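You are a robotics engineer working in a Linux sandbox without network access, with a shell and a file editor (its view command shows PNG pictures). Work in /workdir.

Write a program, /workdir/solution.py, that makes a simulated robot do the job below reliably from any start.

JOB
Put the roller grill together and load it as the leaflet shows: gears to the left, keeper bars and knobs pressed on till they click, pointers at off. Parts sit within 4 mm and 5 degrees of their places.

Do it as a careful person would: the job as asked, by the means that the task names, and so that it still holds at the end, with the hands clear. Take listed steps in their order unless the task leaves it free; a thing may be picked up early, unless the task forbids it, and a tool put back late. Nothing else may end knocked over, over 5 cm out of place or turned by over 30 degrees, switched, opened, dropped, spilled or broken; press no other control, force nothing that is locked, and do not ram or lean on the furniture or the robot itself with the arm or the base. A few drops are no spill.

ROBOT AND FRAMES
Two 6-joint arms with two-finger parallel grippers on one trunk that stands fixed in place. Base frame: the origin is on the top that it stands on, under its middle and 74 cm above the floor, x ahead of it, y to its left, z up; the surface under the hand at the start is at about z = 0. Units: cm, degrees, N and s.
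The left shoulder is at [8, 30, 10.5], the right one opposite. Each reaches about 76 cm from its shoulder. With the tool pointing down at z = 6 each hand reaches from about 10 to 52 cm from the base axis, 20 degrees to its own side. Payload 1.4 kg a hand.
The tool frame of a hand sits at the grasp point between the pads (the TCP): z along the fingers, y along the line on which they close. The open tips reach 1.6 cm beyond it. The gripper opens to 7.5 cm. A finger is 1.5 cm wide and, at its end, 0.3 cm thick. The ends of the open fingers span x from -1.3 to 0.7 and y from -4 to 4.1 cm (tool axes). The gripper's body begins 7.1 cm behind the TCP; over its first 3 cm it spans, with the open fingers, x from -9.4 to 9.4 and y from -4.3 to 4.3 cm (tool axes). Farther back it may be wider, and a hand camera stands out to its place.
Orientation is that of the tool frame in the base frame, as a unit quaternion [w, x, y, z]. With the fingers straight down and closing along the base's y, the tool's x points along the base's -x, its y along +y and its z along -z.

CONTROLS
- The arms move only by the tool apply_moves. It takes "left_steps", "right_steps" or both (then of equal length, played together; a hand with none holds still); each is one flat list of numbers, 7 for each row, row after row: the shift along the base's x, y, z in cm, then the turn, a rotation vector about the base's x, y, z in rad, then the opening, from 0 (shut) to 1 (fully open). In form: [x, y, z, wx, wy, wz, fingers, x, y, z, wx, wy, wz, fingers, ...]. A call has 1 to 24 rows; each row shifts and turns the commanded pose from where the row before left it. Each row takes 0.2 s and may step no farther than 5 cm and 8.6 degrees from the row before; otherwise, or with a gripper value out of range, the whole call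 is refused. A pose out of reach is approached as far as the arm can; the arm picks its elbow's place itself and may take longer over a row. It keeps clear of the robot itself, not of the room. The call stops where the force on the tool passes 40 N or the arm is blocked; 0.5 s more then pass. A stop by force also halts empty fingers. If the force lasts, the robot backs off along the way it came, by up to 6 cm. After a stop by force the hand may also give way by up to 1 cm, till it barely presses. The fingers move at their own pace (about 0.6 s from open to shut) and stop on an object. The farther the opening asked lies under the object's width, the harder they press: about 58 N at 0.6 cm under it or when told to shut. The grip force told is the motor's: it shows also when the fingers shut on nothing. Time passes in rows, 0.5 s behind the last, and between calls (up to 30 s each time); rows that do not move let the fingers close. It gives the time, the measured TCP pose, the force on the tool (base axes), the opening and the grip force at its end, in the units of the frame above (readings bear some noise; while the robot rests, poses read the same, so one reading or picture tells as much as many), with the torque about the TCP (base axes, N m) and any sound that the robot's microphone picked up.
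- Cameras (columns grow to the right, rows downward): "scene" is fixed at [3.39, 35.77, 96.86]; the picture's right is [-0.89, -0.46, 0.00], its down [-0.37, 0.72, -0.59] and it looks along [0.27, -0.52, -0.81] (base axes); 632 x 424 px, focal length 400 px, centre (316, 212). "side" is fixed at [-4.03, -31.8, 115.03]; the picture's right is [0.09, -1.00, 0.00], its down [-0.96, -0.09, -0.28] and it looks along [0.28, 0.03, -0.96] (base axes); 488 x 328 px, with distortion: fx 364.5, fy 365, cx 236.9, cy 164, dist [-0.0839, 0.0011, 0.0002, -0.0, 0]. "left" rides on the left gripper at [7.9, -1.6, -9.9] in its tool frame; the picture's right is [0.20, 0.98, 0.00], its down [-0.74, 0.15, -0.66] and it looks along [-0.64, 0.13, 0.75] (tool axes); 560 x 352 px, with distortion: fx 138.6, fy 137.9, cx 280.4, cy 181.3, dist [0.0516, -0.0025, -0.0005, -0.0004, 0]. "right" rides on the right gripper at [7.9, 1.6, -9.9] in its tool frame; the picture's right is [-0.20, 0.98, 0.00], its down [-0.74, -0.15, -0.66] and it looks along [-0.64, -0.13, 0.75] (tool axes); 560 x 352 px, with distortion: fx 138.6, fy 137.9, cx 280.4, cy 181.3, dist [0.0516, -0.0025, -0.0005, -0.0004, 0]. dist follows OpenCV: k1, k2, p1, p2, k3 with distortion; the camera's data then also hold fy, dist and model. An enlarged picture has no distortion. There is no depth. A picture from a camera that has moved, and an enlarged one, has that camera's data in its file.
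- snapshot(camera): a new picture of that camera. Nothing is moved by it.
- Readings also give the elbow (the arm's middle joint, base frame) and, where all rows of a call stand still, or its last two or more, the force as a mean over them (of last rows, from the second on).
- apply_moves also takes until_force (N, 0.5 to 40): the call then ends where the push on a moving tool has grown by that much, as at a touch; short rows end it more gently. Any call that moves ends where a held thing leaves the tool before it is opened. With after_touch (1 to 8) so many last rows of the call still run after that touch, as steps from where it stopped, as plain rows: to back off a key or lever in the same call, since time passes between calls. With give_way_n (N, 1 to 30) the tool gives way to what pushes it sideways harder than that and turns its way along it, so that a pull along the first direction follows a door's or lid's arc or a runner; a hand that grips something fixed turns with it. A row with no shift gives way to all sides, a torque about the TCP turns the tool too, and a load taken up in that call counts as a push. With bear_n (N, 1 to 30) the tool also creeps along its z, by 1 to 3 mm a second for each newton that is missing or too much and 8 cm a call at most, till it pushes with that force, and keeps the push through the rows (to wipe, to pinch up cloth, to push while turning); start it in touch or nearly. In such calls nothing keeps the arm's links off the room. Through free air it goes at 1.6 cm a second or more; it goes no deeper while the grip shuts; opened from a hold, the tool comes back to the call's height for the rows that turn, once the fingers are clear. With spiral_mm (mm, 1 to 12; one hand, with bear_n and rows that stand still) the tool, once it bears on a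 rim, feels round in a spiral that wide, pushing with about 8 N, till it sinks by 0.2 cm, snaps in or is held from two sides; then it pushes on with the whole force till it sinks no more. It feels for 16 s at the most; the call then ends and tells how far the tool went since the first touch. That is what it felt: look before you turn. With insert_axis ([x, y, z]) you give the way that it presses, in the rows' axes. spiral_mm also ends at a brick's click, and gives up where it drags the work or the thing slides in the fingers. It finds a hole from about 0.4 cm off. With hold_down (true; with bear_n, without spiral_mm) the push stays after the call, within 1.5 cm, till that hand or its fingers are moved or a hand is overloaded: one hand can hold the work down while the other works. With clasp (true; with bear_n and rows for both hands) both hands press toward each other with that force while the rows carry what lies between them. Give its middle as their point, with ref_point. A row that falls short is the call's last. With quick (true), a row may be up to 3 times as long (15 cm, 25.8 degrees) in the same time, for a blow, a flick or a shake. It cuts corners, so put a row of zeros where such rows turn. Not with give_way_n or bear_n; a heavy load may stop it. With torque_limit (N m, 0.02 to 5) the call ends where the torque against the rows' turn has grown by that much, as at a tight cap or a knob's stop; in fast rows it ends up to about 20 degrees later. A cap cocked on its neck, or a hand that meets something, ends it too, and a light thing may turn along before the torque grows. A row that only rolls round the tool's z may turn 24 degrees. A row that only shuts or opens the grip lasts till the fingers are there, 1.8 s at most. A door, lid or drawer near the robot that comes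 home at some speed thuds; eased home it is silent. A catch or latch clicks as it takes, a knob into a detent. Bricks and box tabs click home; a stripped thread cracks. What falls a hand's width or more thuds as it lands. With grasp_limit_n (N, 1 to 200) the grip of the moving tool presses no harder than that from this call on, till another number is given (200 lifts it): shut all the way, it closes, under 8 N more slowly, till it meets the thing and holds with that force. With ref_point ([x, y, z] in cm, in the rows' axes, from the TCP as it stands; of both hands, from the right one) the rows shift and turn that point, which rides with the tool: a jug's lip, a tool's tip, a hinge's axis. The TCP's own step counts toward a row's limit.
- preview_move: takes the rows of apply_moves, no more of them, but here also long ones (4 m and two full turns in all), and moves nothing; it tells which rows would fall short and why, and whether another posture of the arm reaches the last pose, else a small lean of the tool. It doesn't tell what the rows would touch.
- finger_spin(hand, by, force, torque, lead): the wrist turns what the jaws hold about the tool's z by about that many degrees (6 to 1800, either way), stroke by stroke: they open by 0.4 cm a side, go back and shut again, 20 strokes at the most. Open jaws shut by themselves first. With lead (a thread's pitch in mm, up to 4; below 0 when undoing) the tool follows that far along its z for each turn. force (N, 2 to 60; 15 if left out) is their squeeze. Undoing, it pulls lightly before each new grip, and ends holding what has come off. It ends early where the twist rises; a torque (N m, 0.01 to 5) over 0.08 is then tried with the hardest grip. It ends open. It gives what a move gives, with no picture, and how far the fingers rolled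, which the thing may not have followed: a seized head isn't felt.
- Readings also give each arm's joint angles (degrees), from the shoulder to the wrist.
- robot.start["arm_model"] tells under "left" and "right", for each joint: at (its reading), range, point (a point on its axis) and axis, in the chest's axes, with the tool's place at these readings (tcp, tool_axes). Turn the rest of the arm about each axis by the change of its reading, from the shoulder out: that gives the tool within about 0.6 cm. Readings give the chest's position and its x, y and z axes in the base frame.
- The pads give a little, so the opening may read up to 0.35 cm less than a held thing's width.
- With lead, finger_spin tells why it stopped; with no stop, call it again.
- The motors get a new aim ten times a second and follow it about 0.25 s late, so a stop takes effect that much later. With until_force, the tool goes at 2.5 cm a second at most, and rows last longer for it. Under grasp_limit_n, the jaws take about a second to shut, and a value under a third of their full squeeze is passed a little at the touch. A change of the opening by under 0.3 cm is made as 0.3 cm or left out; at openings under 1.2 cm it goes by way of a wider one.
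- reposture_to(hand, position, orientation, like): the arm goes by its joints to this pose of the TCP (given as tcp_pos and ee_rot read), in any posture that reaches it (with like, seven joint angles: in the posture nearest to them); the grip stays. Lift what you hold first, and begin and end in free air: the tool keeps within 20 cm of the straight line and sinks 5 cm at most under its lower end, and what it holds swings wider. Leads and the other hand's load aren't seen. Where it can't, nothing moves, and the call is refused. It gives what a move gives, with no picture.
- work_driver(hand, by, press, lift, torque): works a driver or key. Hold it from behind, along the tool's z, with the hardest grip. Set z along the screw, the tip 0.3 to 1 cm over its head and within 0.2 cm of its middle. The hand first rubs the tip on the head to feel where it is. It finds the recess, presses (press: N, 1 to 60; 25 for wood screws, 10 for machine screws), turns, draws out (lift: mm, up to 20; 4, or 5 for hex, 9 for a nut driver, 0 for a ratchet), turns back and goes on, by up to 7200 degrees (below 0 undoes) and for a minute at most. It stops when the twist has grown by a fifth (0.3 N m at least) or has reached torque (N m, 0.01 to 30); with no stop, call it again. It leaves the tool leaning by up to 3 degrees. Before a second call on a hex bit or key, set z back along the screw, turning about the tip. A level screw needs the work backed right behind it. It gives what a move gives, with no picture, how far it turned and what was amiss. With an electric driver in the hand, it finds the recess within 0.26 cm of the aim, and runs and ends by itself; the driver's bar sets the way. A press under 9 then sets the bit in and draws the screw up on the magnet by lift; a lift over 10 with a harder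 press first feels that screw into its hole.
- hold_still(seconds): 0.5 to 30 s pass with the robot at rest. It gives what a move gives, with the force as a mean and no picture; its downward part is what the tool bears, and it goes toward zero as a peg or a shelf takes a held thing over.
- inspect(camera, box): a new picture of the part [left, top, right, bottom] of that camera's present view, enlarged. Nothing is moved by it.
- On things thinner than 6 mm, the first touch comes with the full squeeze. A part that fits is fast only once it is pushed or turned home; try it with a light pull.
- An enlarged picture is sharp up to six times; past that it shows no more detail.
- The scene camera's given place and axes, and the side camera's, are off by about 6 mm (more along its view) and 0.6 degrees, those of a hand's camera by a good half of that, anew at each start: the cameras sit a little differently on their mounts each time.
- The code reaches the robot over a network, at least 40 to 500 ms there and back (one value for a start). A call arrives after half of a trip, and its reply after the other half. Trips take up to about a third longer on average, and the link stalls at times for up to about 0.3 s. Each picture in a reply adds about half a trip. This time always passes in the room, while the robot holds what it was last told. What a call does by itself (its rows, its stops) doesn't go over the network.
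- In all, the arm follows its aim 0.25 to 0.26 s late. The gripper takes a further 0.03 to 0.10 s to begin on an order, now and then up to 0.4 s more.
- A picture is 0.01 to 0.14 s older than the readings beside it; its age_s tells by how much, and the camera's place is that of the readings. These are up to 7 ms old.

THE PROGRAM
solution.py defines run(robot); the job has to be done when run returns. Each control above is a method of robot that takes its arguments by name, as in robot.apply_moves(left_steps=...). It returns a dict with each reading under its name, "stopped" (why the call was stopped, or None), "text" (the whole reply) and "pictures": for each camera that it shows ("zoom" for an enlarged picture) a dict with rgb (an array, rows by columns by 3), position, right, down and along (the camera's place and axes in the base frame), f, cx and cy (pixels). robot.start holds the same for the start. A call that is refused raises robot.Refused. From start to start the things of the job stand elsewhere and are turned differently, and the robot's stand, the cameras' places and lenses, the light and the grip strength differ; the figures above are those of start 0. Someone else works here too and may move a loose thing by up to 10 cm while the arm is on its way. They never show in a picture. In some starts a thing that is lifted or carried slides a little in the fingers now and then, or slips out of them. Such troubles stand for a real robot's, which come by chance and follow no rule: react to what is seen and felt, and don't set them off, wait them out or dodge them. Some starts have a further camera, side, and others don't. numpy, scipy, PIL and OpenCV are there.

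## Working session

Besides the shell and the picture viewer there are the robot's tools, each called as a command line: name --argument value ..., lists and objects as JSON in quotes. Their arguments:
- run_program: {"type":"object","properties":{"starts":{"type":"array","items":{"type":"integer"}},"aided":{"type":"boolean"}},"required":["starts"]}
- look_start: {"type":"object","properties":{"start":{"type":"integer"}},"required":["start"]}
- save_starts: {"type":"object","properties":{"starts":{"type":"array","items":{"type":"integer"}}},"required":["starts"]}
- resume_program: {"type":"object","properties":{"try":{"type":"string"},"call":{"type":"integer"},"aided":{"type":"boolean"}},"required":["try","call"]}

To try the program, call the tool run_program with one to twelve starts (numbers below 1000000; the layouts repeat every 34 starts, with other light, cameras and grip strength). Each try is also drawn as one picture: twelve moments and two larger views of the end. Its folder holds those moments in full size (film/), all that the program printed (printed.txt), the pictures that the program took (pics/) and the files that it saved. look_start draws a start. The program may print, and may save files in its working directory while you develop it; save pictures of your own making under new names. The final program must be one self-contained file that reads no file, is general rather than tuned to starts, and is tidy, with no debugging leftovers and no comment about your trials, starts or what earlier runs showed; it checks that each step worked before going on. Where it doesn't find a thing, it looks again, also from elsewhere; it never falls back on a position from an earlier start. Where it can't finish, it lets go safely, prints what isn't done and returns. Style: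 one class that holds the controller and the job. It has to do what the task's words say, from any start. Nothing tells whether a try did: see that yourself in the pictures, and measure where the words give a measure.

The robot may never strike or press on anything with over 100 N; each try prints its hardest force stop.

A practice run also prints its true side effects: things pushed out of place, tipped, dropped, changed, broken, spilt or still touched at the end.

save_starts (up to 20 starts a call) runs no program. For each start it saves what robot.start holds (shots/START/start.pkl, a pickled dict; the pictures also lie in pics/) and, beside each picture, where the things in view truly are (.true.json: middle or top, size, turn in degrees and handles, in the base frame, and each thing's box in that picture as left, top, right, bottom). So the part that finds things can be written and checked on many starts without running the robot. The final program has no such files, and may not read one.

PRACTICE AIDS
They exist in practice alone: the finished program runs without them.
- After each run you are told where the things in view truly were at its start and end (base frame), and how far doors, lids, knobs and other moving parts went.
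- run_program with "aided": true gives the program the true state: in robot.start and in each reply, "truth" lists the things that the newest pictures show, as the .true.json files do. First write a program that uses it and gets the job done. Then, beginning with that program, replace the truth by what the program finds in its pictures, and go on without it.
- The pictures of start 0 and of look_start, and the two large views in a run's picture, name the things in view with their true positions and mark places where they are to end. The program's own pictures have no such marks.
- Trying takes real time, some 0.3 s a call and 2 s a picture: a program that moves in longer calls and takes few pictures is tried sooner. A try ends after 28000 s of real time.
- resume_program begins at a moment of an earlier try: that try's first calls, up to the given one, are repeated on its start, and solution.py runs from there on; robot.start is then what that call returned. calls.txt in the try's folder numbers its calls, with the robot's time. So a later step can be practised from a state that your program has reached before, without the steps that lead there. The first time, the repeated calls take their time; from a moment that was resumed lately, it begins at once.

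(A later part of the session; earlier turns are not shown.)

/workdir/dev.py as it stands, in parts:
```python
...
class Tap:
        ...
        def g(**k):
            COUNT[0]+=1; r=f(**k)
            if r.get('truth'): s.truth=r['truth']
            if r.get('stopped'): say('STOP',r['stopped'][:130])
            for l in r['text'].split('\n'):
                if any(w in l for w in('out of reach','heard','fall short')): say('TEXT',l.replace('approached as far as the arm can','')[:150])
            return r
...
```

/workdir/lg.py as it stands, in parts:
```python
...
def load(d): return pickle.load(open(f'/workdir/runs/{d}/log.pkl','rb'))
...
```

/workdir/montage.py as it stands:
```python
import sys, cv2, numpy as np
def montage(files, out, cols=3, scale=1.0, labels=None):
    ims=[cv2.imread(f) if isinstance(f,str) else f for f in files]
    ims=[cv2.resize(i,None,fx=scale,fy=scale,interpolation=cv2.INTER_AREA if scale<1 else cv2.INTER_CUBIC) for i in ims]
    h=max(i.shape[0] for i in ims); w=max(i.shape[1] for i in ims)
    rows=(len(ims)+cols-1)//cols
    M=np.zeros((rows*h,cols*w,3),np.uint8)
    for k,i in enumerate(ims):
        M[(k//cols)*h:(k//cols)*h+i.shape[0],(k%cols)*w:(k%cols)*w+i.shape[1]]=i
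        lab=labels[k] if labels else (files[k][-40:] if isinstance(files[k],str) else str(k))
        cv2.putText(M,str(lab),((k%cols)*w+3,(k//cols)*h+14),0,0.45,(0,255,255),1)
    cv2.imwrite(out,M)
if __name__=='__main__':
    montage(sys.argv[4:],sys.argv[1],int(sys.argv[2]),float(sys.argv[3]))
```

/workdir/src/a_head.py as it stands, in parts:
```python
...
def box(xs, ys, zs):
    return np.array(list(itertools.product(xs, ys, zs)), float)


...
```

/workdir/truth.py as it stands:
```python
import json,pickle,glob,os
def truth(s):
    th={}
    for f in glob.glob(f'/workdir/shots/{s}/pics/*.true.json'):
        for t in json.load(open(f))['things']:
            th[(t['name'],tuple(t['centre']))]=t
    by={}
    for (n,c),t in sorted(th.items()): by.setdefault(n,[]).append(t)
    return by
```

```bash
cd /workdir && cat src/f_see.py src/g_plan.py
```

```text
    # ------------------------------------------------------------ looking

    def look_from_above(self, arm, target, reach):
        """Takes the hand camera to a steep view of a point, unlike its earlier ones."""
        self.park(self.other(arm))
        count = 4000
        slants = self.random.normal(0, 0.45, (count, 3)) * (1, 1, 0)
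        ranges = reach * self.random.uniform(0.8, 1.2, count)
        asides = self.random.normal(0, (0.16, 0.08, 0), (count, 3))
        sights = pose(target, slants) @ spins(Z, self.random.uniform(-np.pi, np.pi, count)) @ pose(ranges[:, None] * Z, np.pi * X)
        angles, spare = angles_for(arm, sights @ pose(vectors=asides + 0.13 * Y) @ pose(-arm.mount[:3, 3]))
        costs = 4 * length(slants) ** 2 + 3 * np.abs(np.log(ranges / reach)) + length(asides * (4, 7, 0)) ** 2 + 0.3 * length(angles - arm.angles)
        costs += sum(3 * np.exp(-length((angles - past) * (2, 2, 2, 1.5, 1.5, 1)) ** 2) for past in arm.views[-8:])
        goals = angles[[index for index in np.argsort(costs) if spare[index] > 4 * DEGREE][:200]]
        self.travel(arm, goals[self.clearance(arm, goals, arm.opening, arm.load)[1].min(1) > 4][:3])
        arm.views.append(arm.angles)

    def look_near(self, target, reach):
        """Takes the camera of the nearer free arm to a view of a point, and gives that arm."""
        for arm in sorted(self.arms, key=lambda arm: length(arm.points[0] - target)):
            if not arm.load and self.attempt(self.look_from_above, arm, target, reach):
                return arm
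        raise self.trouble

    def picture(self, arm, points):
        """A view from the hand camera that is enlarged to show these points."""
        eye, lens = arm.hand @ arm.mount, self.robot.start["pictures"][arm.name]
        local = carry(inverse(eye), points)
        flat = np.clip(local[:, :2] / np.maximum(local[:, 2:], 0.1), -2, 2)
        pixels = (lens["cx"], lens["cy"]) + lens["f"] * flat * (1 + lens["dist"][0] * length(flat)[:, None] ** 2)
        size = np.array(lens["rgb"].shape[1::-1])
        low, high = np.clip([pixels.min(0) - 6, pixels.max(0) + 6], 0, size)
        half = np.maximum((high - low) / 2, size / 10)
        middle = np.clip((low + high) / 2, half, size - half)
        reply = self.robot.inspect(camera=arm.name, box=np.r_[middle - half, middle + half].round().astype(int).tolist())
        view = make_view(reply["pictures"]["zoom"], eye)
        view.screens = [(make_shape(gripper_solids(arm.width), 20), arm.hand, 0.25)]
        return view

    def best_fit(self, view, shape, guess, doubt, screens, tries, enough=0.75):
        """The best of several fits, which begin at the guess and at likely poses around it."""
        best = fit(view, shape, guess, doubt, screens)
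        for count in range(1, tries):
            if best.score > enough or best.score < 0.6 * count / tries:
                break
            start = guess @ untwist(self.random.multivariate_normal(np.zeros(6), doubt))
            best = max(best, fit(view, shape, guess, doubt, screens, start), key=lambda item: item.score)
        return best

    def screens(self, *ignored):
        """All known things but these, as what may hide something else."""
        return [(thing.kind.shape, thing.pose, 0.15) for thing in self.things if not any(thing is other for other in ignored)]

    def grill_shape(self):
        return joined(GRILL.shape, [(thing.kind.shape, thing.seat) for thing in self.seated(*PARTS[1:])])

    def move_grill(self, place):
        self.grill.pose = place
        for thing in self.seated(*PARTS):
            thing.pose = place @ thing.seat

    # ------------------------------------------------------------ calibrating the arms on the grill

    def calibrate(self):
        """Learns how each arm differs from its model, from views of its fingers and of the grill.

        For each arm the state holds the joints' offsets, the camera's offset on its mount and the foot's shift;
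        then come the grill's x, y and heading.
        """
        for arm in self.arms:
            self.park(arm)
        for arm in self.arms:
            good = 0
            for count in range(16):
                if good < 6 and self.attempt(self.look_from_above, arm, self.grill.pose[:3, 3] + 6 * Z, 35 if self.things else 40):
                    if count < 2:
                        self.learn_from_fingers(arm)
                    good += self.learn_from_grill(arm, self.picture(arm, self.grill_bounds(6 if good else 28)))
            require(good >= 3, f"the {arm.name} camera can't make out the grill")

    def grill_bounds(self, margin):
        return carry(self.grill.pose, GRILL.shape.corners + np.sign(GRILL.shape.corners) * (margin, margin, 0))

    def own_state(self, arm, states):
        return states[..., 15:30] if arm is self.arms[1] else states[..., :15]

    def learn_from_fingers(self, arm):
        view = self.picture(arm, carry(arm.hand, FINGERS.shape.corners))
        view.screens = [(make_shape([(box((-9, 0.8), (-8, 8), (-9, -4.6)), DARK)], 20), arm.hand, 0)]
        self.learn(view, FINGERS.shape, [], lambda states: inverse(arm.given_mount @ untwist(self.own_state(arm, states)[..., 6:12])),
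                   (self.state, self.state_doubt), spread(0.02, 0.001), 0.5)

    def learn_from_grill(self, arm, view):
        """Fits the grill where it was, or else where its red box shows; false if neither works."""
        def grill_poses(states):
            return pose(states[..., 30:] * (1, 1, 0), states[..., 30:] * (0, 0, 1))

        def predict(states):
            own = self.own_state(arm, states)
            hands = pose(own[..., 12:] - arm.shift) @ tool_at(arm, arm.readings + own[..., :6])
            return inverse(hands @ arm.given_mount @ untwist(own[..., 6:12])) @ grill_poses(states)

        beliefs = [(self.state, self.state_doubt)] if self.things else []
        beliefs += [(np.r_[self.state[:30], place[:2, 3], heading(place)], block_diag(self.state_doubt[:30, :30], np.diag([2, 2, 0.08]) ** 2))
                    for place in spot_grill(view)]
        for belief in beliefs:
            screens = [(pan.kind.shape, view.eye @ predict(belief[0]) @ pan.seat, 0.15) for pan in self.seated(PAN)]
            if self.learn(view, self.grill_shape(), screens, predict, belief, spread_from(inverse(predict(belief[0])), ARM_DOUBT), 0.68):
                self.things = self.things or [self.grill]
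                self.move_grill(grill_poses(self.state))
                return True
        return False

    def learn(self, view, shape, screens, predict, belief, noise, enough):
        """A Kalman update from a fit of a shape, whose pose before the camera follows from the state by predict."""
        def slopes(state):
            return twist(inverse(predict(state)) @ predict(state + 1e-5 * np.eye(len(state)))).T / 1e-5

        prior, doubt = belief
        expected = slopes(prior) @ doubt @ slopes(prior).T + noise
        found = self.best_fit(view, shape, view.eye @ predict(prior), 3 * expected, screens, 40, enough + 0.05)
        seen, state = inverse(view.eye) @ found.pose, prior
        surprise = twist(inverse(predict(prior)) @ seen)
        if found.score < enough or found.share < 0.4 or surprise @ np.linalg.solve(expected + found.doubt, surprise) > 60:
            return False
        for _ in range(3):
            slope = slopes(state)
            gain = doubt @ slope.T @ np.linalg.inv(slope @ doubt @ slope.T + found.doubt + noise)
            state = prior + gain @ (twist(inverse(predict(state)) @ seen) + slope @ (state - prior))
        self.state, self.state_doubt = state, doubt - gain @ slope @ doubt
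        for arm in self.arms:
            own = self.own_state(arm, state)
            arm.offsets, arm.mount, arm.shift = own[:6], arm.given_mount @ untwist(own[6:12]), own[12:]
        self.note({**self.reply, "text": ""})
        return True

    # ------------------------------------------------------------ finding things

    def find_grill(self):
        """Looks where the grill stands now, and gives the view that shows it."""
        self.state_doubt[30:, 30:] += np.diag([0.3, 0.3, 0.015]) ** 2
        for count in range(6):
            arm = self.look_near(self.grill.pose[:3, 3] + 6 * Z, 32 + 2 * count)
            view = self.picture(arm, self.grill_bounds(8 + 4 * count))
            if self.learn_from_grill(arm, view):
                return view
        raise Setback("the grill can't be made out")

    def find_leaflet(self):
        """Finds the leaflet that stands behind the grill, so that the arms can keep off it; the table lies evenly about it."""
        foot, lean = pose((52, self.grill.pose[1, 3] + 4, 0), -np.pi / 2 * Z), spins(X, -30 * DEGREE)
        doubt = spread_from(inverse(lean), np.diag([6, 4, 0.2, 0.006, 0.006, 0.05]) ** 2)
        for _ in range(6):
            view = self.picture(self.look_near(carry(foot, 8 * Z), 45), carry(foot @ lean, LEAFLET.shape.corners * (1.7, 1, 1.25)))
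            found = self.best_fit(view, LEAFLET.shape, foot @ lean, doubt, self.screens(), 80, 0.84)
            if found.score > 0.76 and found.share > 0.5:
                self.things.append(make_thing(LEAFLET, found.pose))
                self.table = block((-6, 74), found.pose[1, 3] + (-60, 60), (-50, 50))
                self.unseen = [block((0, 75), (-200, 200), (0, 4))]
                return
        raise Setback("the leaflet can't be made out, so the arms can't keep off it")

    def missing(self, kind):
        return len(kind.seats) - len(self.loose(kind)) - len(self.seated(kind))

    def search(self, kinds, first=(), least=0):
        """Surveys these spots and then the whole table, till it has taken so many views and all things of these kinds are known."""
        spots = box((26, 54), self.table[1] + np.array([-38, 0, 38]), [0])[[0, 3, 4, 1, 2, 5]]
        spots = [*first, *spots, *(np.tile(spots, (2, 1)) + self.random.uniform(-10, 10, (12, 3)) * (1, 1, 0))]
        for count, spot in enumerate(spots):
            if count >= least and not any(map(self.missing, kinds)):
                break
            self.attempt(self.survey, spot, 30 if count < len(first) else 40)

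    def survey(self, spot, reach):
        """Looks at the table around a spot and brings the list of loose things up to date."""
        view = self.picture(self.look_near(spot, reach), spot + box((-20, 20), (-20, 20), [0]))
        view.screens += self.screens(*self.loose(*PARTS, *STANDS))
        for kinds, least in ((PARTS, 0.75), (STANDS, 0.45)):
            finds = []
            for kind in (kind for kind in kinds if len(self.seated(kind)) < len(kind.seats)):
                for thing in self.loose(kind):
                    found = self.fit_on_table(view, kind, thing.pose, 0.5)
                    if found.share > least and found.score < 0.6:
                        self.forget(thing)
                for height in {kind.height, kind.height + kind.raised}:
                    fits = [self.fit_on_table(view, kind, guess, 0.35) for guess in propose(view, kind, spot + height * Z, 22)[:10]]
                    finds += [make_thing(kind, levelled(kind, found.pose), found.score) for found in fits
                              if found.score > kind.sure and found.share > least and distance(found.pose[:3, 3], [self.table]) < 0]
            self.sort_in(kinds, finds)
            view.screens += [(thing.kind.shape, thing.pose, 0.2) for thing in self.loose(*kinds)]

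    def fit_on_table(self, view, kind, guess, shift, screens=(), rise=0.25):
        doubt = spread(shift, kind.lean, rise, shift / length(kind.shape.corners).max())
        return self.best_fit(view, kind.shape, guess, doubt + spread_from(inverse(guess) @ view.eye, VIEW_DOUBT), screens, 8)

    def sort_in(self, kinds, finds):
        """Of the known loose things and new finds, keeps the best seen that go together."""
        finds = sorted(finds + self.loose(*kinds), key=lambda thing: -thing.score)
        for thing in finds:
            self.forget(thing)
        for thing in finds:
            if self.missing(thing.kind) and not any(overlap(thing, other) for other in self.loose(*kinds)):
                self.things.append(thing)

    # ------------------------------------------------------------ looking closely

    def sight_loose(self, arm, thing, first):
        """Measures a thing that lies under the hand; at the first look also which way round it lies, and its neighbours."""
        kind = thing.kind
        view = self.picture(arm, carry(thing.pose, kind.shape.corners + (4 if first else 2) * np.sign(kind.shape.corners) * (1, 1, 0)))
        neighbours = [other for other in self.loose(*PARTS) if other is not thing
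                      and distance(carry(inverse(other.pose), arm.hand[:3, 3] * (1, 1, 0)), other.kind.blocks) < 8]
        for item in [*neighbours, thing] if first else [thing]:
            guesses = item.pose @ (item.kind.turns if first and item is thing else np.eye(4)[None])
            shift, rise = (0.5, 0.4 + item.kind.raised / 2) if first else (0.15, 0.1)
            found = max((self.fit_on_table(view, item.kind, guess, shift, self.screens(item), rise) for guess in guesses),
                        key=lambda found: found.score)
            seen = found.score > item.kind.sure - 0.08 and found.share > 0.3
            if seen:
                item.pose = levelled(item.kind, found.pose)
        if not seen:
            self.forget(thing)
        require(seen, f"the {kind.name} isn't where it was seen")

    def sight_load(self, arm, view):
        """Measures how the held thing lies in the fingers, between which it can slide and swivel."""
        thing = arm.load
        guess = untwist(twist(thing.grip @ inverse(thing.ideal)) * (1, 0, 1, 0, 1, 0)) @ thing.ideal
        for scale in (1, 3):
            doubt = GRIP_DOUBT * np.square((scale, 1, scale, 1, scale, 1))
            found = self.best_fit(view, thing.kind.shape, arm.hand @ guess, spread_from(inverse(guess), doubt), self.screens(thing), 8)
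            if found.score > 0.58 and found.share > 0.2:
                thing.pose, thing.grip = found.pose, inverse(arm.hand) @ found.pose
                return
        raise Setback(f"the {thing.kind.name} doesn't lie in the fingers as it should")

    def sight_grill(self, view, first):
        """Measures where the grill stands for this posture of the arm; after the first look, little can have changed."""
        guess, doubt = self.grill.pose, spread(0.15, 0.004)
        if first:
            guess = pose(guess[:3, 3] * (1, 1, 0), heading(guess) * Z)
            doubt = spread(0.4, 0, 0, 0.02) + spread_from(inverse(guess) @ view.eye, VIEW_DOUBT)
        found = self.best_fit(view, self.grill_shape(), guess, doubt, self.screens(self.grill, *self.seated(*PARTS[1:])), 8)
        require(found.score > (0.65 if first else 0.52), "the grill isn't where it was seen")
        if found.score > 0.6:
            self.move_grill(found.pose)

    def sight_seat(self, arm, seat, first=False):
        """Measures the held thing and the grill in one picture, and gives the thing's offset from its seat."""
        thing, bounds = arm.load, carry(self.grill.pose, seat[:3, 3] + box((-9, 9), (-9, 9), [0]))
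        view = self.picture(arm, np.vstack([carry(thing.pose, thing.kind.shape.corners), bounds, *[self.grill_bounds(0)] * first]))
        self.sight_load(arm, view)
        self.sight_grill(view, first)
        return offset(thing.kind, thing.pose, self.grill.pose @ seat)

    def check_seat(self, arm, thing, seat):
        """Checks that a thing which was let go sits in its seat."""
        kind, corners = thing.kind, thing.kind.shape.corners
        view = self.picture(arm, carry(self.grill.pose @ seat, corners + 7 * np.sign(corners)))
        self.sight_grill(view, True)
        goal = self.grill.pose @ seat
        found = self.best_fit(view, kind.shape, goal, spread(0.25, 0.02, 0.2, 0.3 / length(corners).max()), self.screens(thing), 8)
        error = offset(kind, found.pose, goal)
        require(found.score > 0.58 and found.share > 0.25, f"the {kind.name} doesn't show in its place")
        thing.pose = found.pose
        require(length(error[:3]) < kind.slack and length(error[3:]) < 4 * DEGREE, f"the {kind.name} doesn't sit in its place")
    # ------------------------------------------------------------ choosing arm and grasp

    def reach_costs(self, arm, tools, rise, upright):
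        """What it costs to bring the hand down to these poses from so high above, and the joint angles on the way."""
        angles, spare = angles_for(arm, np.stack([backed_off(tools, share * rise, upright) for share in (0, 0.5, 1)], axis=-3))
        spare = spare.min(-1) / DEGREE
        costs = 3 * np.exp(-np.maximum(spare, 0) / 5) + 10 * np.maximum(2 - spare, 0)
        costs += (np.arccos(np.clip(-tools[..., 2, 2], -1, 1)) / 0.8) ** 2 + (tools[..., 2, 1] / 0.35) ** 2
        return np.where(spare > 0, costs, np.inf), angles

    def stations(self, arm, thing, place, grasps, rise, gap):
        """For each grasp, the cost and the tool pose of the best way to get at the thing in this place."""
        kind, floor = thing.kind, min(place[2, 3] - thing.kind.height, 0.65)
        tools = place @ alike(kind)[:, None] @ grasps
        tips = carry(tools, box((-0.8, 0.7), np.array([-0.5, 0.5]) * (kind.width + gap + 0.5), [1.45]))
        lack = np.clip(floor - tips[..., 2].min(-1), 0, 0.35)
        tools = backed_off(tools, lack[..., None])
        costs, angles = self.reach_costs(arm, tools, rise, place is not thing.pose)
        costs += 6 * lack + sum(3 * np.exp(-length((tools - past)[..., :3, :] * (2, 2, 2, 0.25)).sum(-1) ** 2) for past in self.tried)
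        possible = np.isfinite(costs)
        gaps = self.clearance(arm, angles[possible], kind.width + gap, ignored=thing, floor=floor, planned=True)[1]
        fingers, body = gaps[..., :FINGER_BEADS].min((1, 2)), gaps[..., FINGER_BEADS:].min((1, 2))
        costs[possible] += 3 * np.maximum(1 - fingers / 0.35, 0) ** 2 + 120 * np.maximum(-0.08 - fingers, 0)
        costs[possible] += 4 * np.maximum(1 - body / 1.8, 0) ** 2 + 60 * np.maximum(-body, 0)
        best = costs.argmin(0), np.arange(len(grasps))
        return costs[best], tools[best]

    def seat_stations(self, arm, thing, seat, grasps):
        kind = thing.kind
        return self.stations(arm, thing, self.grill.pose @ pose(kind.drop * Z) @ seat, grasps, kind.stops[0][2] + 0.7, kind.play)

    def in_grill(self, thing):
        return distance(carry(inverse(self.grill.pose), thing.pose[:3, 3]), [around(GRILL.blocks)]) < 1

    def plan(self, things, seat):
        """The cheapest way to get one of these things to the seat, if need be by laying it down on the way."""
        require(things, "it can't be found")
        kind, plans = things[0].kind, []
        ends = np.array([self.seat_stations(arm, things[0], seat, kind.grasps)[0] + kind.barred for arm in self.arms])
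        for thing in things:
            rise = max(LIFT, self.in_grill(thing) * (WALL_TOP + 2 - thing.pose[2, 3]))
            starts, tools = map(np.array, zip(*[self.stations(arm, thing, thing.pose, kind.grasps, rise, kind.gap) for arm in self.arms]))
            plans.append(Record(thing=thing, rise=rise, starts=starts + kind.costs, tools=tools, totals=starts + kind.costs + ends, spot=None))
        best = min(plans, key=lambda plan: plan.totals.min())
        easiest = min(plans, key=lambda plan: plan.starts.min())
        if best.totals.min() > min(easiest.starts.min() + (ends + kind.costs).min() + RELAY_COST, HOPELESS):
            best = min([best, *self.relays(easiest, ends + kind.costs)], key=lambda plan: plan.totals.min())
        require(best.totals.min() < HOPELESS, f"no hand can get the {kind.name} to its place")
        number, index = np.unravel_index(best.totals.argmin(), best.totals.shape)
        best.arm, best.grasp = self.arms[number], inverse(best.thing.pose) @ best.tools[number, index]
        return best

    def relays(self, plan, ends):
        """Plans that lay the thing on a free spot of the table, from where another grasp can take it on."""
        thing, kind = plan.thing, plan.thing.kind
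        for spot, cost in self.free_spots(thing, [(plan.starts, kind.grasps), (ends, kind.grasps)]):
            there = np.array([self.stations(arm, thing, spot, kind.grasps, LIFT, kind.gap)[0] for arm in self.arms])
            totals = plan.starts + there + (there + ends).min() + cost + RELAY_COST - 2
            yield Record(**{**vars(plan), "totals": totals, "spot": spot})

    def free_spots(self, thing, needs):
        """Some free places for a thing on the table, each with a cost for its tightness.

        They suit all the needs, each of which gives the costs of some grasps for both arms, and these grasps.
        """
        kind, shifts = thing.kind, range(-6, 7, 2)
        middles = np.vstack([box(range(8, 52, 3), range(-54, 55, 4), [0]) + self.table[1] * Y, box(shifts, shifts, [0]) + thing.pose[:3, 3] * (1, 1, 0)])
        spots = (pose(middles + kind.height * Z)[:, None] @ spins(Z, heading(thing.pose) + np.radians(range(0, 360, 20)))).reshape(-1, 4, 4)
        points = carry(spots, kind.balls[:, :3])
        gaps = np.minimum(distance(points, ROOM + FEET), -3 - distance(points, [self.table]))
        for other in self.things:
            if other is not thing:
                gaps = np.minimum(gaps, distance(carry(inverse(other.pose), points), [around(other.kind.blocks)]))
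        gaps = (gaps - kind.balls[:, 3]).min(1)
        spots, tightness = spots[gaps > 1], 6 / gaps[gaps > 1]
        totals = tightness
        for costs, grasps in needs:
            options = [self.reach_costs(arm, spots @ grasps[index], LIFT, True)[0] + own[index]
                       for arm, own in zip(self.arms, costs) for index in np.argsort(own)[:16]]
            totals = totals + np.min(options, axis=0)
        order = np.argsort(totals)[:np.sum(totals < HOPELESS)]
        chosen = order[[rank for rank in np.unique(np.geomspace(1, 600, 26).astype(int)) - 1 if rank < len(order)]]
        return list(zip(spots[chosen], tightness[chosen]))
```

```bash
cd /workdir && cat src/h_job.py dev.py x0.py mock.py lg.sh ll.sh ed.py load.py
```

```text
    # ------------------------------------------------------------ taking and placing

    def approach(self, kind, seat):
        """Chooses a thing for the seat and a way to bring it there, and looks at it from close above."""
        things = [thing for thing in self.loose(kind) if self.in_grill(thing)] or self.loose(kind)
        for _ in range(3):
            plan = self.plan(things, seat)
            things, before = [plan.thing], plan.thing.pose
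            self.focus = before[:3, 3] * (1, 1, 0)
            plan.arm.opening = kind.width + 2.5
            self.hover(plan.arm, backed_off(before @ plan.grasp, plan.rise))
            self.sight_loose(plan.arm, plan.thing, True)
            if length(offset(kind, plan.thing.pose, before) * (1, 1, 1, 0, 6, 6)) < 0.5:
                break
        return plan

    def pick(self, plan):
        arm, thing, kind = plan.arm, plan.thing, plan.thing.kind
        self.tried.append(thing.pose @ plan.grasp)
        arm.opening = kind.width + kind.gap
        self.steer(arm, np.eye(4), backed_off(thing.pose @ plan.grasp, LIFT), 0.4, 2)
        self.sight_loose(arm, thing, False)
        for rise, tolerance, tries in ((LIFT / 2, 0.2, 3), (0, 0.15, 3)):
            self.steer(arm, np.eye(4), backed_off(thing.pose @ plan.grasp, rise), tolerance, tries)
        self.set_fingers(arm, 0, kind.squeeze)
        require(kind is PAN or abs(arm.width - kind.width) < 0.5, f"the fingers missed the {kind.name}")
        thing.grip, thing.ideal, thing.width = inverse(arm.hand) @ thing.pose, inverse(plan.grasp), arm.width
        arm.load = thing
        self.lift(arm, plan.rise)
        self.sight_load(arm, self.picture(arm, carry(thing.pose, kind.shape.corners + 1.5 * np.sign(kind.shape.corners))))

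    def let_go(self, arm, gap, rise):
        thing, arm.load = arm.load, None
        self.set_fingers(arm, thing.kind.width + gap)
        self.lift(arm, rise)

    def lay_down(self, arm, spot):
        thing, kind = arm.load, arm.load.kind
        tool = self.stations(arm, thing, spot, inverse(thing.grip)[None], LIFT, kind.gap)[1][0]
        place = tool @ thing.grip
        self.hover(arm, pose(LIFT * Z) @ tool)
        self.attempt(self.sight_load, arm, self.picture(arm, carry(thing.pose, kind.shape.corners + 1.5 * np.sign(kind.shape.corners))))
        self.steer(arm, thing.grip, pose(1.2 * Z) @ place, 0.3, 2)
        self.attempt(self.slide, arm, pose((kind.drop / 2 - 0.1) * Z) @ place @ inverse(thing.grip), 0.4)
        require(arm.load, self.trouble)
        self.let_go(arm, kind.gap, LIFT + 1)
        thing.pose = levelled(kind, thing.pose)

    def lay_aside(self, arm):
        """Lays the held thing on a free spot of the table."""
        thing, grasps = arm.load, inverse(arm.load.grip)[None]
        spots = self.free_spots(thing, [([[0 if other is arm else np.inf] for other in self.arms], grasps)])
        costs = [self.stations(arm, thing, spot, grasps, LIFT, thing.kind.gap)[0][0] + cost for spot, cost in spots]
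        require(min(costs, default=np.inf) < HOPELESS, f"there is no room to lay the {thing.kind.name} down")
        self.lay_down(arm, spots[np.argmin(costs)][0])

    def guide(self, arm, seat, stop, tolerance, tries):
        """Brings the held thing to an offset from its seat, in short steps; it must not hang up on the way."""
        thing, kind = arm.load, arm.load.kind
        here, stop = offset(kind, thing.pose, self.grill.pose @ seat)[:3], np.add(stop, kind.drop * Z)
        if here[2] < kind.stops[0][2] + kind.drop + 1.5:
            for point in np.linspace(here, stop, int(length(stop - here) / 0.8) + 2)[1:-1]:
                self.steer(arm, thing.grip, self.grill.pose @ pose(point) @ seat, 0.13, 2)
                require(thing.pose[2, 3] < (self.grill.pose @ pose(point) @ seat)[2, 3] + 0.6, f"the {kind.name} hangs up")
        self.steer(arm, thing.grip, self.grill.pose @ pose(stop) @ seat, tolerance, tries)

    def line_up(self, arm, seat, stop):
        """Steers and looks by turns till the held thing stands at an offset from its seat."""
        kind = arm.load.kind
        lever = max(length(kind.shape.corners).max(), 2.5)
        for tolerance in (0.11, 0.12, 0.14, 0.17, 0.2, 0.25):
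            self.guide(arm, seat, stop, 0.09, 4)
            error = self.sight_seat(arm, seat) - np.r_[np.add(stop, kind.drop * Z), 0, 0, 0]
            if length(error * (1, 1, 0.3, 0, 0, 0.7 * lever)) < tolerance:
                return
        raise Setback(f"the {kind.name} can't be lined up")

    def press(self, arm, seat):
        """Pushes the held thing down, harder and harder, till it clicks, and opens the fingers; again if the catch lets go."""
        thing, kind = arm.load, arm.load.kind
        for _ in range(4):
            for force in (8, 13, 18, 23, 27):
                if self.latched or not self.bear(arm, thing.pose[:3, 3], force):
                    break
            self.bear(arm, thing.pose[:3, 3], 0)
            require(self.latched, f"the {kind.name} didn't click")
            if kind is KNOB:
                self.attempt(self.trim, arm, seat)
            self.set_fingers(arm, kind.width + kind.play)
            if self.latched:
                return
            self.set_fingers(arm, 0)
        raise Setback(f"the {kind.name} doesn't stay clicked")

    def trim(self, arm, seat):
        """Turns a knob that is on its shaft till it points the right way."""
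        for _ in range(4):
            error = self.sight_seat(arm, seat)[5]
            if abs(error) < 1.5 * DEGREE:
                break
            self.steer(arm, arm.load.grip, arm.load.pose @ spins(Z, -error), 0.12, 2)

    def mount(self, arm, seat):
        """Carries the held thing to its seat and puts it in."""
        thing, kind = arm.load, arm.load.kind
        costs, tools = self.seat_stations(arm, thing, seat, inverse(thing.grip)[None])
        require(costs[0] < HOPELESS, f"the hand can't get the {kind.name} to its place")
        renaming = inverse(tools[0] @ thing.grip) @ self.grill.pose @ pose(kind.drop * Z) @ seat
        thing.grip, thing.ideal = thing.grip @ renaming, thing.ideal @ renaming
        self.hover(arm, pose((kind.stops[0][2] + 0.7) * Z) @ tools[0])
        self.sight_seat(arm, seat, True)
        self.guide(arm, seat, np.add(kind.stops[0], 0.9 * Z), 0.25, 4)
        self.sight_seat(arm, seat)
        self.latched = False
        for stop in kind.stops:
            self.line_up(arm, seat, stop)
        lags = arm.lags.copy()
        self.attempt(self.guide, arm, seat, (0, 0, 0), 0.15, 2)
        require(arm.load, self.trouble)
        if kind.clicks:
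            self.press(arm, seat)
        else:
            error = self.sight_seat(arm, seat)
            require(length(error[:2]) < kind.slack + 0.1 and error[2] < kind.drop + 0.5, f"the {kind.name} doesn't go into its place")
        arm.lags = lags

    def confirm(self, arm, thing, seat):
        """Looks, if need be from several sides, whether a thing sits in its seat; till then it counts as loose."""
        thing.seat, thing.pose = None, self.grill.pose @ seat
        for count in range(4):
            if count:
                self.attempt(self.look_from_above, arm, carry(self.grill.pose, seat[:3, 3]), 24)
            if self.attempt(self.check_seat, arm, thing, seat):
                thing.seat = seat
                return self.move_grill(self.grill.pose)
        thing.pose = levelled(thing.kind, thing.pose)
        raise self.trouble

    def withdraw(self, arm):
        """After a setback: gets a hand that is low down clear of what it was working on."""
        arm.lags = np.array([-FRICTION, FRICTION])
        if not arm.load and arm.opening == 0:
            self.set_fingers(arm, arm.width + 1)
        over_grill = distance(carry(inverse(self.grill.pose), arm.hand[:3, 3]), [around(GRILL.blocks)]) < 4
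        rise = (WALL_TOP + 7 if over_grill else 8) - arm.hand[2, 3]
        if rise > 1:
            self.lift(arm, rise)

    # ------------------------------------------------------------ the job

    def bring(self, kind, seat):
        """One try at getting a thing of this kind into the seat."""
        for _ in range(4):
            plan = self.approach(kind, seat)
            self.pick(plan)
            if plan.spot is None:
                break
            self.lay_down(plan.arm, plan.spot)
        arm = plan.arm
        for _ in range(3):
            require(arm.load, self.trouble)
            if self.attempt(self.mount, arm, seat):
                self.attempt(self.let_go, arm, kind.play, max(5, WALL_TOP + 3 - arm.hand[2, 3]))
                return self.confirm(arm, plan.thing, seat)
            self.focus = plan.thing.pose[:3, 3] * (1, 1, 0)
            self.withdraw(arm)
            self.find_grill()
        raise self.trouble

    def recover(self, kind, failures):
        """Frees the hands and looks again at the grill and at the loose things, the more widely the more has failed."""
        for arm in self.arms:
            self.attempt(self.withdraw, arm)
            if arm.load:
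                self.lay_aside(arm)
        self.find_grill()
        self.search([kind], [self.focus] * 2, 1 if failures < 2 else 8)

    def install(self, kind, seat):
        self.tried = []
        for failures in range(7):
            if self.attempt(self.bring, kind, seat):
                return
            trouble = self.trouble
            self.attempt(self.recover, kind, failures)
            require(not any(arm.load for arm in self.arms), self.trouble)
        raise trouble

    def assemble(self):
        self.calibrate()
        self.find_leaflet()
        self.search(PARTS, least=6)
        self.unseen = []
        for kind in PARTS:
            for seat in kind.seats:
                self.install(kind, seat)

    def work(self):
        try:
            self.assemble()
        except (Setback, self.robot.Refused) as trouble:
            left = [f"{len(kind.seats) - len(self.seated(kind))} x {kind.name}" for kind in PARTS if len(self.seated(kind)) < len(kind.seats)]
            print(f"Stopped: {trouble}. Not in place: {', '.join(left)}.")
        for arm in self.arms:
            if arm.load:
                self.attempt(self.lay_aside, arm)
            self.attempt(self.park, arm)



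# ================= development only
import pickle, time, traceback
np.set_printoptions(precision=2,suppress=True,linewidth=190)
LOG=open('log.txt','w'); T0=time.process_time(); SHOTS=[]; COUNT=[0]
NAMES={'roller grill':GRILL,'drip pan':PAN,'steel roller':ROLLER,'keeper bar':KEEPER,'dial knob':KNOB,'bratwurst':BRATWURST}
ALL=(*NAMES.values(),LEAFLET,FINGERS,REST,BOARD)
def fmt(a):
    if isinstance(a,np.ndarray): return '['+' '.join(f'{x:.2f}'.rstrip('0').rstrip('.') for x in a.ravel())+']'
    return f'{a:.2f}' if isinstance(a,float) else str(a)
def say(*a): print(f'[{COUNT[0]}]',*map(fmt,a),file=LOG,flush=True)
def brief(T): t=twist(T); return np.r_[t[:3],np.degrees(t[3:]).round(1)]
def deg(t): return np.r_[t[:3],np.degrees(t[3:]).round(1)]
def xyz(T): return np.r_[T[:3,3].round(1),round(np.degrees(heading(T)))]
def name_of(shape): return next((q.name for q in ALL if q.shape.corners is shape.corners),None)
def true_pose(t):
    c=np.array(t['centre'],float)
    if t['name']=='roller grill': c[2]=0
    return pose(c,Z*np.radians(t['yaw']))
class Tap:
    def __init__(s,r): s.r=r; s.start=r.start; s.Refused=r.Refused; s.truth=r.start.get('truth')
    def __getattr__(s,n):
        f=getattr(s.r,n)
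        def g(**k):
            COUNT[0]+=1; r=f(**k)
            if r.get('truth'): s.truth=r['truth']
            if r.get('stopped'): say('STOP',r['stopped'][:130])
            for l in r['text'].split('\n'):
                if any(w in l for w in('out of reach','heard','fall short')): say('TEXT',l.replace('approached as far as the arm can','')[:150])
            return r
        return g
class Dev(GrillBuilder):
    gauge=np.eye(4); quiet=False
    def attempt(self,step,*a):
        ok=super().attempt(step,*a)
        if not ok: say('SETBACK in',step.__name__,':',self.trouble,'@',' '.join(f.name for f in traceback.extract_tb(self.trouble.__traceback__)[2:] if f.name not in('require','attempt'))[:90])
        return ok
    def calibrate(self):
        super().calibrate()
        for o in self.state[:30].reshape(2,15): say('cal',np.degrees(o[:6]),o[6:9],o[12:])
        say('GRILL',xyz(self.grill.pose))
        if self.robot.truth:
            g=[t for t in self.robot.truth if t['name']=='roller grill']
            if g: self.gauge=self.grill.pose@inverse(true_pose(g[0])); say('gauge',brief(self.gauge))
    def picture(self,arm,points):
        v=super().picture(arm,points); v.id=len(SHOTS); v.call=COUNT[0]
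        SHOTS.append(dict(png=cv2.imencode('.png',(v.colours-25).astype(np.uint8))[1],eye=v.eye,f=v.f,centre=v.centre,hand=arm.hand,width=arm.width,arm=arm.name,angles=arm.angles,readings=arm.readings,offsets=arm.offsets,mount=arm.mount,gauge=self.gauge,truth=self.robot.truth,fits=[],tag='',call=COUNT[0],things=[(t.kind.name,t.pose,t.seat) for t in self.things]))
        return v
    def best_fit(self,view,shape,guess,doubt,screens,*a,**k):
        r=super().best_fit(view,shape,guess,doubt,screens,*a,**k); name=name_of(shape)
        if not self.quiet or r.score>0.66:
            SHOTS[view.id]['fits'].append(dict(name=name,guess=guess,doubt=doubt,pose=r.pose,score=r.score,share=r.share,screens=[(name_of(s),p,g) for s,p,g in screens]))
        if not self.quiet: say(f' v{view.id} {name[:6]} {r.score:.2f}/{r.share:.2f}',brief(inverse(guess)@r.pose))
        return r
    def survey(self,spot,reach):
        self.quiet=True
        try: super().survey(spot,reach); SHOTS[-1].update(tag='survey',spot=spot); say(f'survey v{len(SHOTS)-1}',spot.round(),'missing',[self.missing(k) for k in PARTS+STANDS])
        finally: self.quiet=False
    def search(self,*a,**k):
        super().search(*a,**k); say('FOUND',*[f'{t.kind.name[:4]}{fmt(xyz(t.pose))}{t.score:.2f}' for t in self.loose(*PARTS,*STANDS)])
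    def sight_loose(self,arm,thing,first):
        self.quiet=first; before=thing.pose
        try: super().sight_loose(arm,thing,first)
        finally:
            self.quiet=False
            if first: say(f' v{len(SHOTS)-1} first',[round(float(f['score']),2) for f in SHOTS[-1]['fits']][-9:],brief(inverse(before)@thing.pose))
    def find_grill(self):
        before=self.grill.pose; v=super().find_grill(); say('GRILL moved',brief(inverse(before)@self.grill.pose)); return v
    def plan(self,things,seat):
        p=super().plan(things,seat); say('PLAN',p.thing.kind.name,p.arm.name,float(p.totals.min()),xyz(p.thing.pose),*(() if p.spot is None else ('relay',xyz(p.spot)))); return p
    def steer(self,arm,grip,goal,tol,tries):
        n=COUNT[0]; super().steer(arm,grip,goal,tol,tries); say(f'  steer {COUNT[0]-n}/{tol}',brief(inverse(goal)@arm.hand@grip),'z',arm.hand[2,3],'F',np.round(self.reply[arm.name+'_contact_force']))
    def bear(self,arm,point,force):
        ok=super().bear(arm,point,force); say('  bear',force,ok,'z',arm.hand[2,3],'F',np.round(self.reply[arm.name+'_contact_force'])); return ok
    def set_fingers(self,arm,o,force=200):
        super().set_fingers(arm,o,force); say('  fingers',float(o),'->',arm.width,self.reply[arm.name+'_grip_force'])
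    def sight_seat(self,arm,seat,first=False):
        e=super().sight_seat(arm,seat,first); say(' seat',deg(e)); return e
    def check_seat(self,arm,thing,seat):
        try: super().check_seat(arm,thing,seat)
        finally: say('CHECK',thing.kind.name,deg(offset(thing.kind,thing.pose,self.grill.pose@seat)))
    def settle(self,arm):
        q=arm.readings; super().settle(arm); say('SETTLE',np.degrees(arm.readings-q),self.reply['text'][:80].replace('\n','|'))
    def allowed(self,arm,curve):
        ok=super().allowed(arm,curve)
        if not ok: say('NOTALLOWED')
        return ok
    def mount(self,arm,seat):
        say('MOUNT'); return super().mount(arm,seat)
def run(robot):
    c=Dev(Tap(robot))
    import cProfile; prof=cProfile.Profile()
    try: prof.runcall(c.work)
    except Exception: say(traceback.format_exc()); print('CRASH')
    finally:
        prof.dump_stats('prof.out'); pickle.dump(SHOTS,open('shots.pkl','wb')); say('END',c.reply['time'],'cpu',time.process_time()-T0)

import os; os.environ["OMP_NUM_THREADS"]=os.environ["OPENBLAS_NUM_THREADS"]="1"
import pickle,glob,time,sys
exec(''.join(open(_f).read() for _f in sorted(glob.glob('/workdir/src/[a-y]_*.py'))))
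from truth import truth
np.set_printoptions(precision=1,suppress=True,linewidth=190)
NAMES={'roller grill':GRILL,'drip pan':PAN,'steel roller':ROLLER,'keeper bar':KEEPER,'dial knob':KNOB,'bratwurst':BRATWURST,'roller rest':REST,'sausage board':BOARD}
LEAF=pickle.load(open('/workdir/leaf.pkl','rb'))
def true_pose(t):
    c=np.array(t['centre'],float)
    if t['name']=='roller grill': c[2]=0
    if t['name'] in('roller rest','sausage board'): c[2]=0.33
    return pose(c,Z*np.radians(t['yaw']))
class Mock(GrillBuilder):
    def __init__(s,n):
        super().__init__(Record(start=pickle.load(open(f'/workdir/shots/{n}/start.pkl','rb'))))
        tr=truth(n); s.unseen=[]
        s.things=[make_thing(NAMES[k],true_pose(t)) for k,v in tr.items() for t in v if k in NAMES]
        s.grill=[t for t in s.things if t.kind is GRILL][0]
        for stand,part,h in((BOARD,BRATWURST,2),(REST,ROLLER,2.5)):
            up=[t.pose for t in s.loose(part) if t.pose[2,3]>h]
            if not s.loose(stand) and up: s.things.append(make_thing(stand,pose(np.mean([p[:3,3] for p in up],0)*(1,1,0)+0.33*Z,heading(up[0])*Z)))
        x,y,a=LEAF[n]; s.things.append(make_thing(LEAFLET,pose((x,y,0),Z*np.radians(a))@spins(X,-30*DEGREE))); s.table=block((-6,74),(y-60,y+60),(-50,50))
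        for arm in s.arms: s.jump(arm,np.array([np.sign(arm.points[0, 1]) * 35, -15, 5, 65, 0, 0]) * DEGREE)
    def jump(s,arm,q): arm.angles=q; arm.hand=tool_at(arm,q)
if __name__=='__main__':
  for n in map(int,sys.argv[1:]) if sys.argv[1:] else range(34):
    c=Mock(n); out=[]; t0=time.time()
    for kind in PARTS:
        o=kind.name[:2]+':'
        for seat in kind.seats:
            for hop in range(4):
                loose=c.loose(kind)
                if not loose: o+=' ?'; break
                try: p=c.plan(loose,seat)
                except Setback: o+=' FAIL'+str([t.pose[:2,3].round() for t in loose][0]); break
                o+=f' {p.arm.name[0].upper()}{p.totals.min():.0f}'
                if p.spot is not None: p.thing.pose=p.spot; o+='>'; continue
                p.thing.pose=c.grill.pose@seat; p.thing.seat=seat; break
        out.append(o.replace('> ','>'))
    print(n,' | '.join(out),f'{time.time()-t0:.0f}s',flush=True)
#!/bin/bash
# lg.sh RUN : overview of events
grep -h "SETBACK\|STOP\|TEXT\|GRILL\|CHECK\|PLAN\|END\|Error" /workdir/runs/$1/log.txt | cut -c1-${2:-150}
#!/bin/bash
# ll.sh RUN from to [grep] : log lines by call number
awk -v a=$2 -v b=$3 '{n=substr($1,2,length($1)-2)+0} n>=a&&n<=b' /workdir/runs/$1/log.txt | grep -e "${4:-.}" | cut -c1-140
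def sub(f,a,b):
    f='/workdir/'+f; s=open(f).read(); assert s.count(a)==1,(f,s.count(a),a); open(f,'w').write(s.replace(a,b))
def cut(f,a,b,new):
    """replace from marker a up to (not including) marker b"""
    f='/workdir/'+f; s=open(f).read(); i=s.index(a); j=s.index(b,i+1) if b else len(s); open(f,'w').write(s[:i]+new+s[j:])
import os; os.environ["OMP_NUM_THREADS"]=os.environ["OPENBLAS_NUM_THREADS"]="1"
import pickle,glob,time,sys
for _f in ('a_head','b_shapes','c_vision','d_arm'): exec(open(f'/workdir/src/{_f}.py').read())
from montage import montage
np.set_printoptions(precision=2,suppress=True,linewidth=190)
KINDS={k.name:k.shape for k in (GRILL,LEAFLET,PAN,ROLLER,KEEPER,KNOB,BRATWURST)}; KINDS.update({k.name:k.shape for k in (FINGERS,REST,BOARD)})
def shots(run): return pickle.load(open(glob.glob(f'/workdir/runs/{run}/shots.pkl')[0],'rb'))
def view_of(s):
    v=Record(eye=s['eye'],f=s['f'],centre=s['centre'],colours=cv2.imdecode(s['png'],1).astype(np.float32)+25)
    v.screens=[(make_shape(gripper_solids(s['width']),20),s['hand'],0.25)]; return v
def brief(T): t=twist(T); return np.r_[t[:3],np.degrees(t[3:])]
def overlay(view,shape,place,screens=(),im=None,col=(0,255,0),z=1):
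    if im is None: im=cv2.resize(np.ascontiguousarray((view.colours-25).astype(np.uint8)[:,:,::-1]),None,fx=z,fy=z,interpolation=cv2.INTER_CUBIC)
    l=seen_outline(view,shape,place,screens,700)
    for u in ((project(view,carry(inverse(view.eye)@place,l.points))+0.5)*z).astype(int): im[u[1],u[0]:u[0]+1+(z>1)]=col
    return im
def true_pose(t):
    c=np.array(t['centre'],float)
    if t['name']=='roller grill': c[2]=0
    return pose(c,Z*np.radians(t['yaw']))
```

```bash
cd /workdir
cat > t23.py <<'E'
from load import *
from truth import truth
P=[];cnt=[]
for n in range(34):
    tr=truth(n); c=[]
    for k in ('drip pan','steel roller','keeper bar','dial knob','bratwurst'):
        for t in tr.get(k,[]): P.append(t['centre'][:2])
    cnt.append((sum(t['centre'][2]>2.3 for t in tr.get('steel roller',[])),sum(t['centre'][2]>1.9 for t in tr.get('bratwurst',[]))))
P=np.array(P); print(P.min(0),P.max(0),len(P)); print(cnt)
H=np.histogram2d(P[:,0],P[:,1],[np.arange(0,81,10),np.arange(-70,71,10)])[0].astype(int); print(H)
import pstats
p=pstats.Stats(glob.glob('runs/028_start170/prof.out')[0])
r=sorted(((v[3],k[2],v[0]) for k,v in p.stats.items()),reverse=True)
print([(n,int(t),c) for t,n,c in r[:45]])
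E
python t23.py; cat t21.py | head -40
```

```text
[  6.7 -74.8] [66.7 61.3] 476
[(5, 1), (4, 2), (5, 2), (4, 2), (5, 2), (4, 3), (4, 2), (5, 2), (5, 2), (4, 2), (4, 2), (4, 0), (4, 3), (5, 3), (4, 1), (5, 2), (4, 3), (4, 2), (4, 1), (5, 3), (4, 2), (3, 2), (5, 3), (4, 3), (4, 3), (4, 3), (5, 1), (4, 3), (4, 3), (4, 2), (4, 2), (4, 2), (4, 2), (5, 2)]
[[ 0  1  0  0  0  0  0  0  1  0  0  1  0  0]
 [ 1  1  2  0  0  0  2  4  8  6  3  2  1  0]
 [ 6 10 11  9  5  0  1  1 11 16  6  2  2  0]
 [ 7 13 14 17  5  3  2  1 15 29 15  2  6  0]
 [ 2  3  3  1  2  1  1  0  8 19 11  1  4  0]
 [ 6 14 26 30 15  2  2  1  7 15 10  7  1  0]
 [ 0  6  5  0  3  1  1  0  5  8  6  0  2  1]
 [ 0  0  0  0  0  0  0  0  0  0  0  0  0  0]]
[('work', 3161, 1), ('assemble', 3157, 1), ('attempt', 3132, 49), ('attempt', 3132, 49), ('search', 2194, 2), ('search', 2194, 2), ('survey', 2194, 25), ('survey', 2194, 25), ('install', 1244, 14), ('best_fit', 1215, 2174), ('best_fit', 1215, 2174), ('fit', 1196, 12056), ('fit_on_table', 1140, 1959), ('g', 1025, 766), ('call', 1025, 766), ('_answer', 1022, 766), ('nap', 1017, 5540), ('<built-in method select.select>', 1016, 5540), ('bring', 881, 15), ('propose', 847, 218), ('send', 693, 499), ('find_edges', 642, 46553), ('drive', 615, 449), ('mount', 529, 14), ('mount', 529, 14), ('travel', 433, 87), ('recover', 363, 1), ('steer', 338, 163), ('steer', 337, 163), ('seen_outline', 291, 23963), ('look_from_above', 275, 39), ('<GaussianBlur>', 275, 55687), ('guide', 266, 65), ("<method 'reduce' of 'numpy.ufunc' objects>", 237, 5407104), ('look_near', 236, 27), ('hidden', 217, 199354), ('<built-in method builtins.next>', 202, 10056), ('<genexpr>', 202, 174), ('line_up', 197, 17), ('allowed', 188, 87), ('allowed', 188, 87), ('length', 177, 1206185), ('in_sight', 174, 24194),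 ('norm', 166, 1206185), ('outline', 164, 38497)]
exec(open('load.py').read())
from truth import truth
N={'drip pan':'drip pan','roller':'steel roller','keeper bar':'keeper bar','knob':'dial knob','bratwurst':'bratwurst','roller rest':'roller rest','sausage board':'sausage board'}
KK={k.name:k for k in PARTS+STANDS}; R={n:([],[]) for n in N}
for st in range(170,181):
    tr=truth(st%34); S=shots(f'028_start{st}'); first=[i for i,s in enumerate(S) if s['tag']=='survey'][0]
    for s in itertools.takewhile(lambda s:s['tag']=='survey',S[first:]):
        v=view_of(s); tab=np.median(v.colours.reshape(-1,3),0)
        for f in s['fits']:
            n=f['name']
            if f['share']<(0.75 if n in list(N)[:5] else 0.45) or N[n] not in tr: continue
            k=KK[n]; ok=any(length(np.array(t['centre'][:2])-f['pose'][:2,3])<2 and (n=='knob' or abs(np.sin((np.radians(t['yaw'])-heading(f['pose']))*len(k.flips)/2))<0.1) for t in tr[N[n]])
            P=k.balls[:,:3] if hasattr(k,'balls') else np.zeros((1,3))
            c=np.median(sample(v.colours,project(v,carry(inverse(v.eye)@f['pose'],P))[None])[0],0)
            R[n][not ok].append((f['score'],np.log(c[0]/c[2]),np.log(c.mean()/tab.mean()),st))
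for n,(a,b) in R.items():
    a,b=np.array(a).reshape(-1,4),np.array(b).reshape(-1,4); q=lambda x,p:np.percentile(x,p).round(2) if len(x) else ''
    print(n,len(a),'T',q(a[:,0],[5,25,50,95]),'rb',q(a[:,1],[0,50,100]),'br',q(a[:,2],[0,50,100]),'| F',len(b),(b[:,0]>KK[n].sure).sum(),q(b[:,0],[50,90,100]),'rb',q(b[:,1],[0,50,90,100]),'br',q(b[:,2],[0,10,50,100]))
```

```bash
cd /workdir && cat > t23.py <<'E'
from load import *
from truth import truth
L=pickle.load(open('leaf.pkl','rb'))
P=[];G=[]
for n in range(34):
    tr=truth(n); g=tr['roller grill'][0]['centre']
    for k in ('drip pan','steel roller','keeper bar','dial knob','bratwurst'):
        for t in tr.get(k,[]): P.append([*t['centre'][:2],g[0],g[1],L[n][1],n])
P=np.array(P)
for c in (3,):
  print(np.histogram2d(P[:,0],P[:,1]-P[:,c],[np.arange(0,71,10),np.arange(-80,81,10)])[0].astype(int))
print([(int(n),int(P[P[:,5]==n][0,3]),int(P[P[:,5]==n][0,4]),int(P[P[:,5]==n][:,1].min()),int(P[P[:,5]==n][:,1].max())) for n in range(34)])
for share in (0,0.3,0.5,0.7,1):
  best=[]
  for x0,x1,y in itertools.product((20,24,28),(48,52),(30,34,38,42)):
    S=box((x0,x1),(-y,y),[0])[:,:2]
    Q=P[:,:2]-np.c_[0*P[:,0],share*P[:,3]]
    d=np.abs(Q[:,None]-S).max(-1).min(1); best.append(((d>20).sum(),x0,x1,y))
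  print(share,sorted(best)[:3])
E
python t23.py
```

```text
[[ 0  0  0  1  0  0  0  0  0  0  2  0  0  0  0  0]
 [ 0  0  0  3  0  3  0  0  0  1 14  9  0  0  0  0]
 [ 0  0  6 19  4 15  0  0  0  0 18 20  0  0  0  0]
 [ 0  0 13 26  6 18  0  0  0  0 18 50  0  0  0  0]
 [ 0  0  2  4  2  5  0  0  0  0  7 35  1  0  0  0]
 [ 0  0  3 23 32 36  1  0  0  0 14 19  8  0  0  0]
 [ 0  0  0  7  3  6  0  0  0  0  2 18  2  0  0  0]]
[(0, -18, -17, -74, 18), (1, 1, 2, -51, 38), (2, 0, 5, -51, 42), (3, -18, -14, -71, 15), (4, -4, 0, -52, 43), (5, -9, -4, -59, 29), (6, -10, -5, -59, 24), (7, 2, 3, -51, 39), (8, -5, -4, -59, 29), (9, -3, -1, -55, 38), (10, 1, 7, -47, 36), (11, 21, 23, -33, 54), (12, -3, -5, -55, 31), (13, -10, -5, -57, 38), (14, 22, 20, -35, 54), (15, -20, -10, -73, 19), (16, 0, 4, -47, 36), (17, 0, 3, -53, 44), (18, 11, 12, -41, 46), (19, -9, -7, -59, 28), (20, -19, -17, -73, 17), (21, -7, -8, -62, 26), (22, -7, -8, -58, 26), (23, -9, -6, -59, 34), (24, -9, -5, -62, 33), (25, -19, -16, -66, 27), (26, -8, -5, -60, 27), (27, -5, 0, -57, 36), (28, 6, 7, -50, 43), (29, -7, -4, -57, 25), (30, -16, -11, -65, 18), (31, 21, 30, -30, 61), (32, -19, -15, -68, 16), (33, -7, -5, -62, 36)]
0 [(np.int64(95), 20, 48, 38), (np.int64(95), 20, 52, 38), (np.int64(95), 24, 48, 38)]
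0.3 [(np.int64(46), 20, 48, 38), (np.int64(46), 20, 52, 38), (np.int64(46), 24, 48, 38)]
0.5 [(np.int64(22), 20, 48, 38), (np.int64(22), 20, 52, 38), (np.int64(22), 24, 48, 38)]
0.7 [(np.int64(7), 20, 48, 38), (np.int64(7), 20, 52, 38), (np.int64(7), 24, 48, 38)]
1 [(np.int64(0), 20, 48, 38), (np.int64(0), 20, 52, 38), (np.int64(0), 24, 48, 38)]
```

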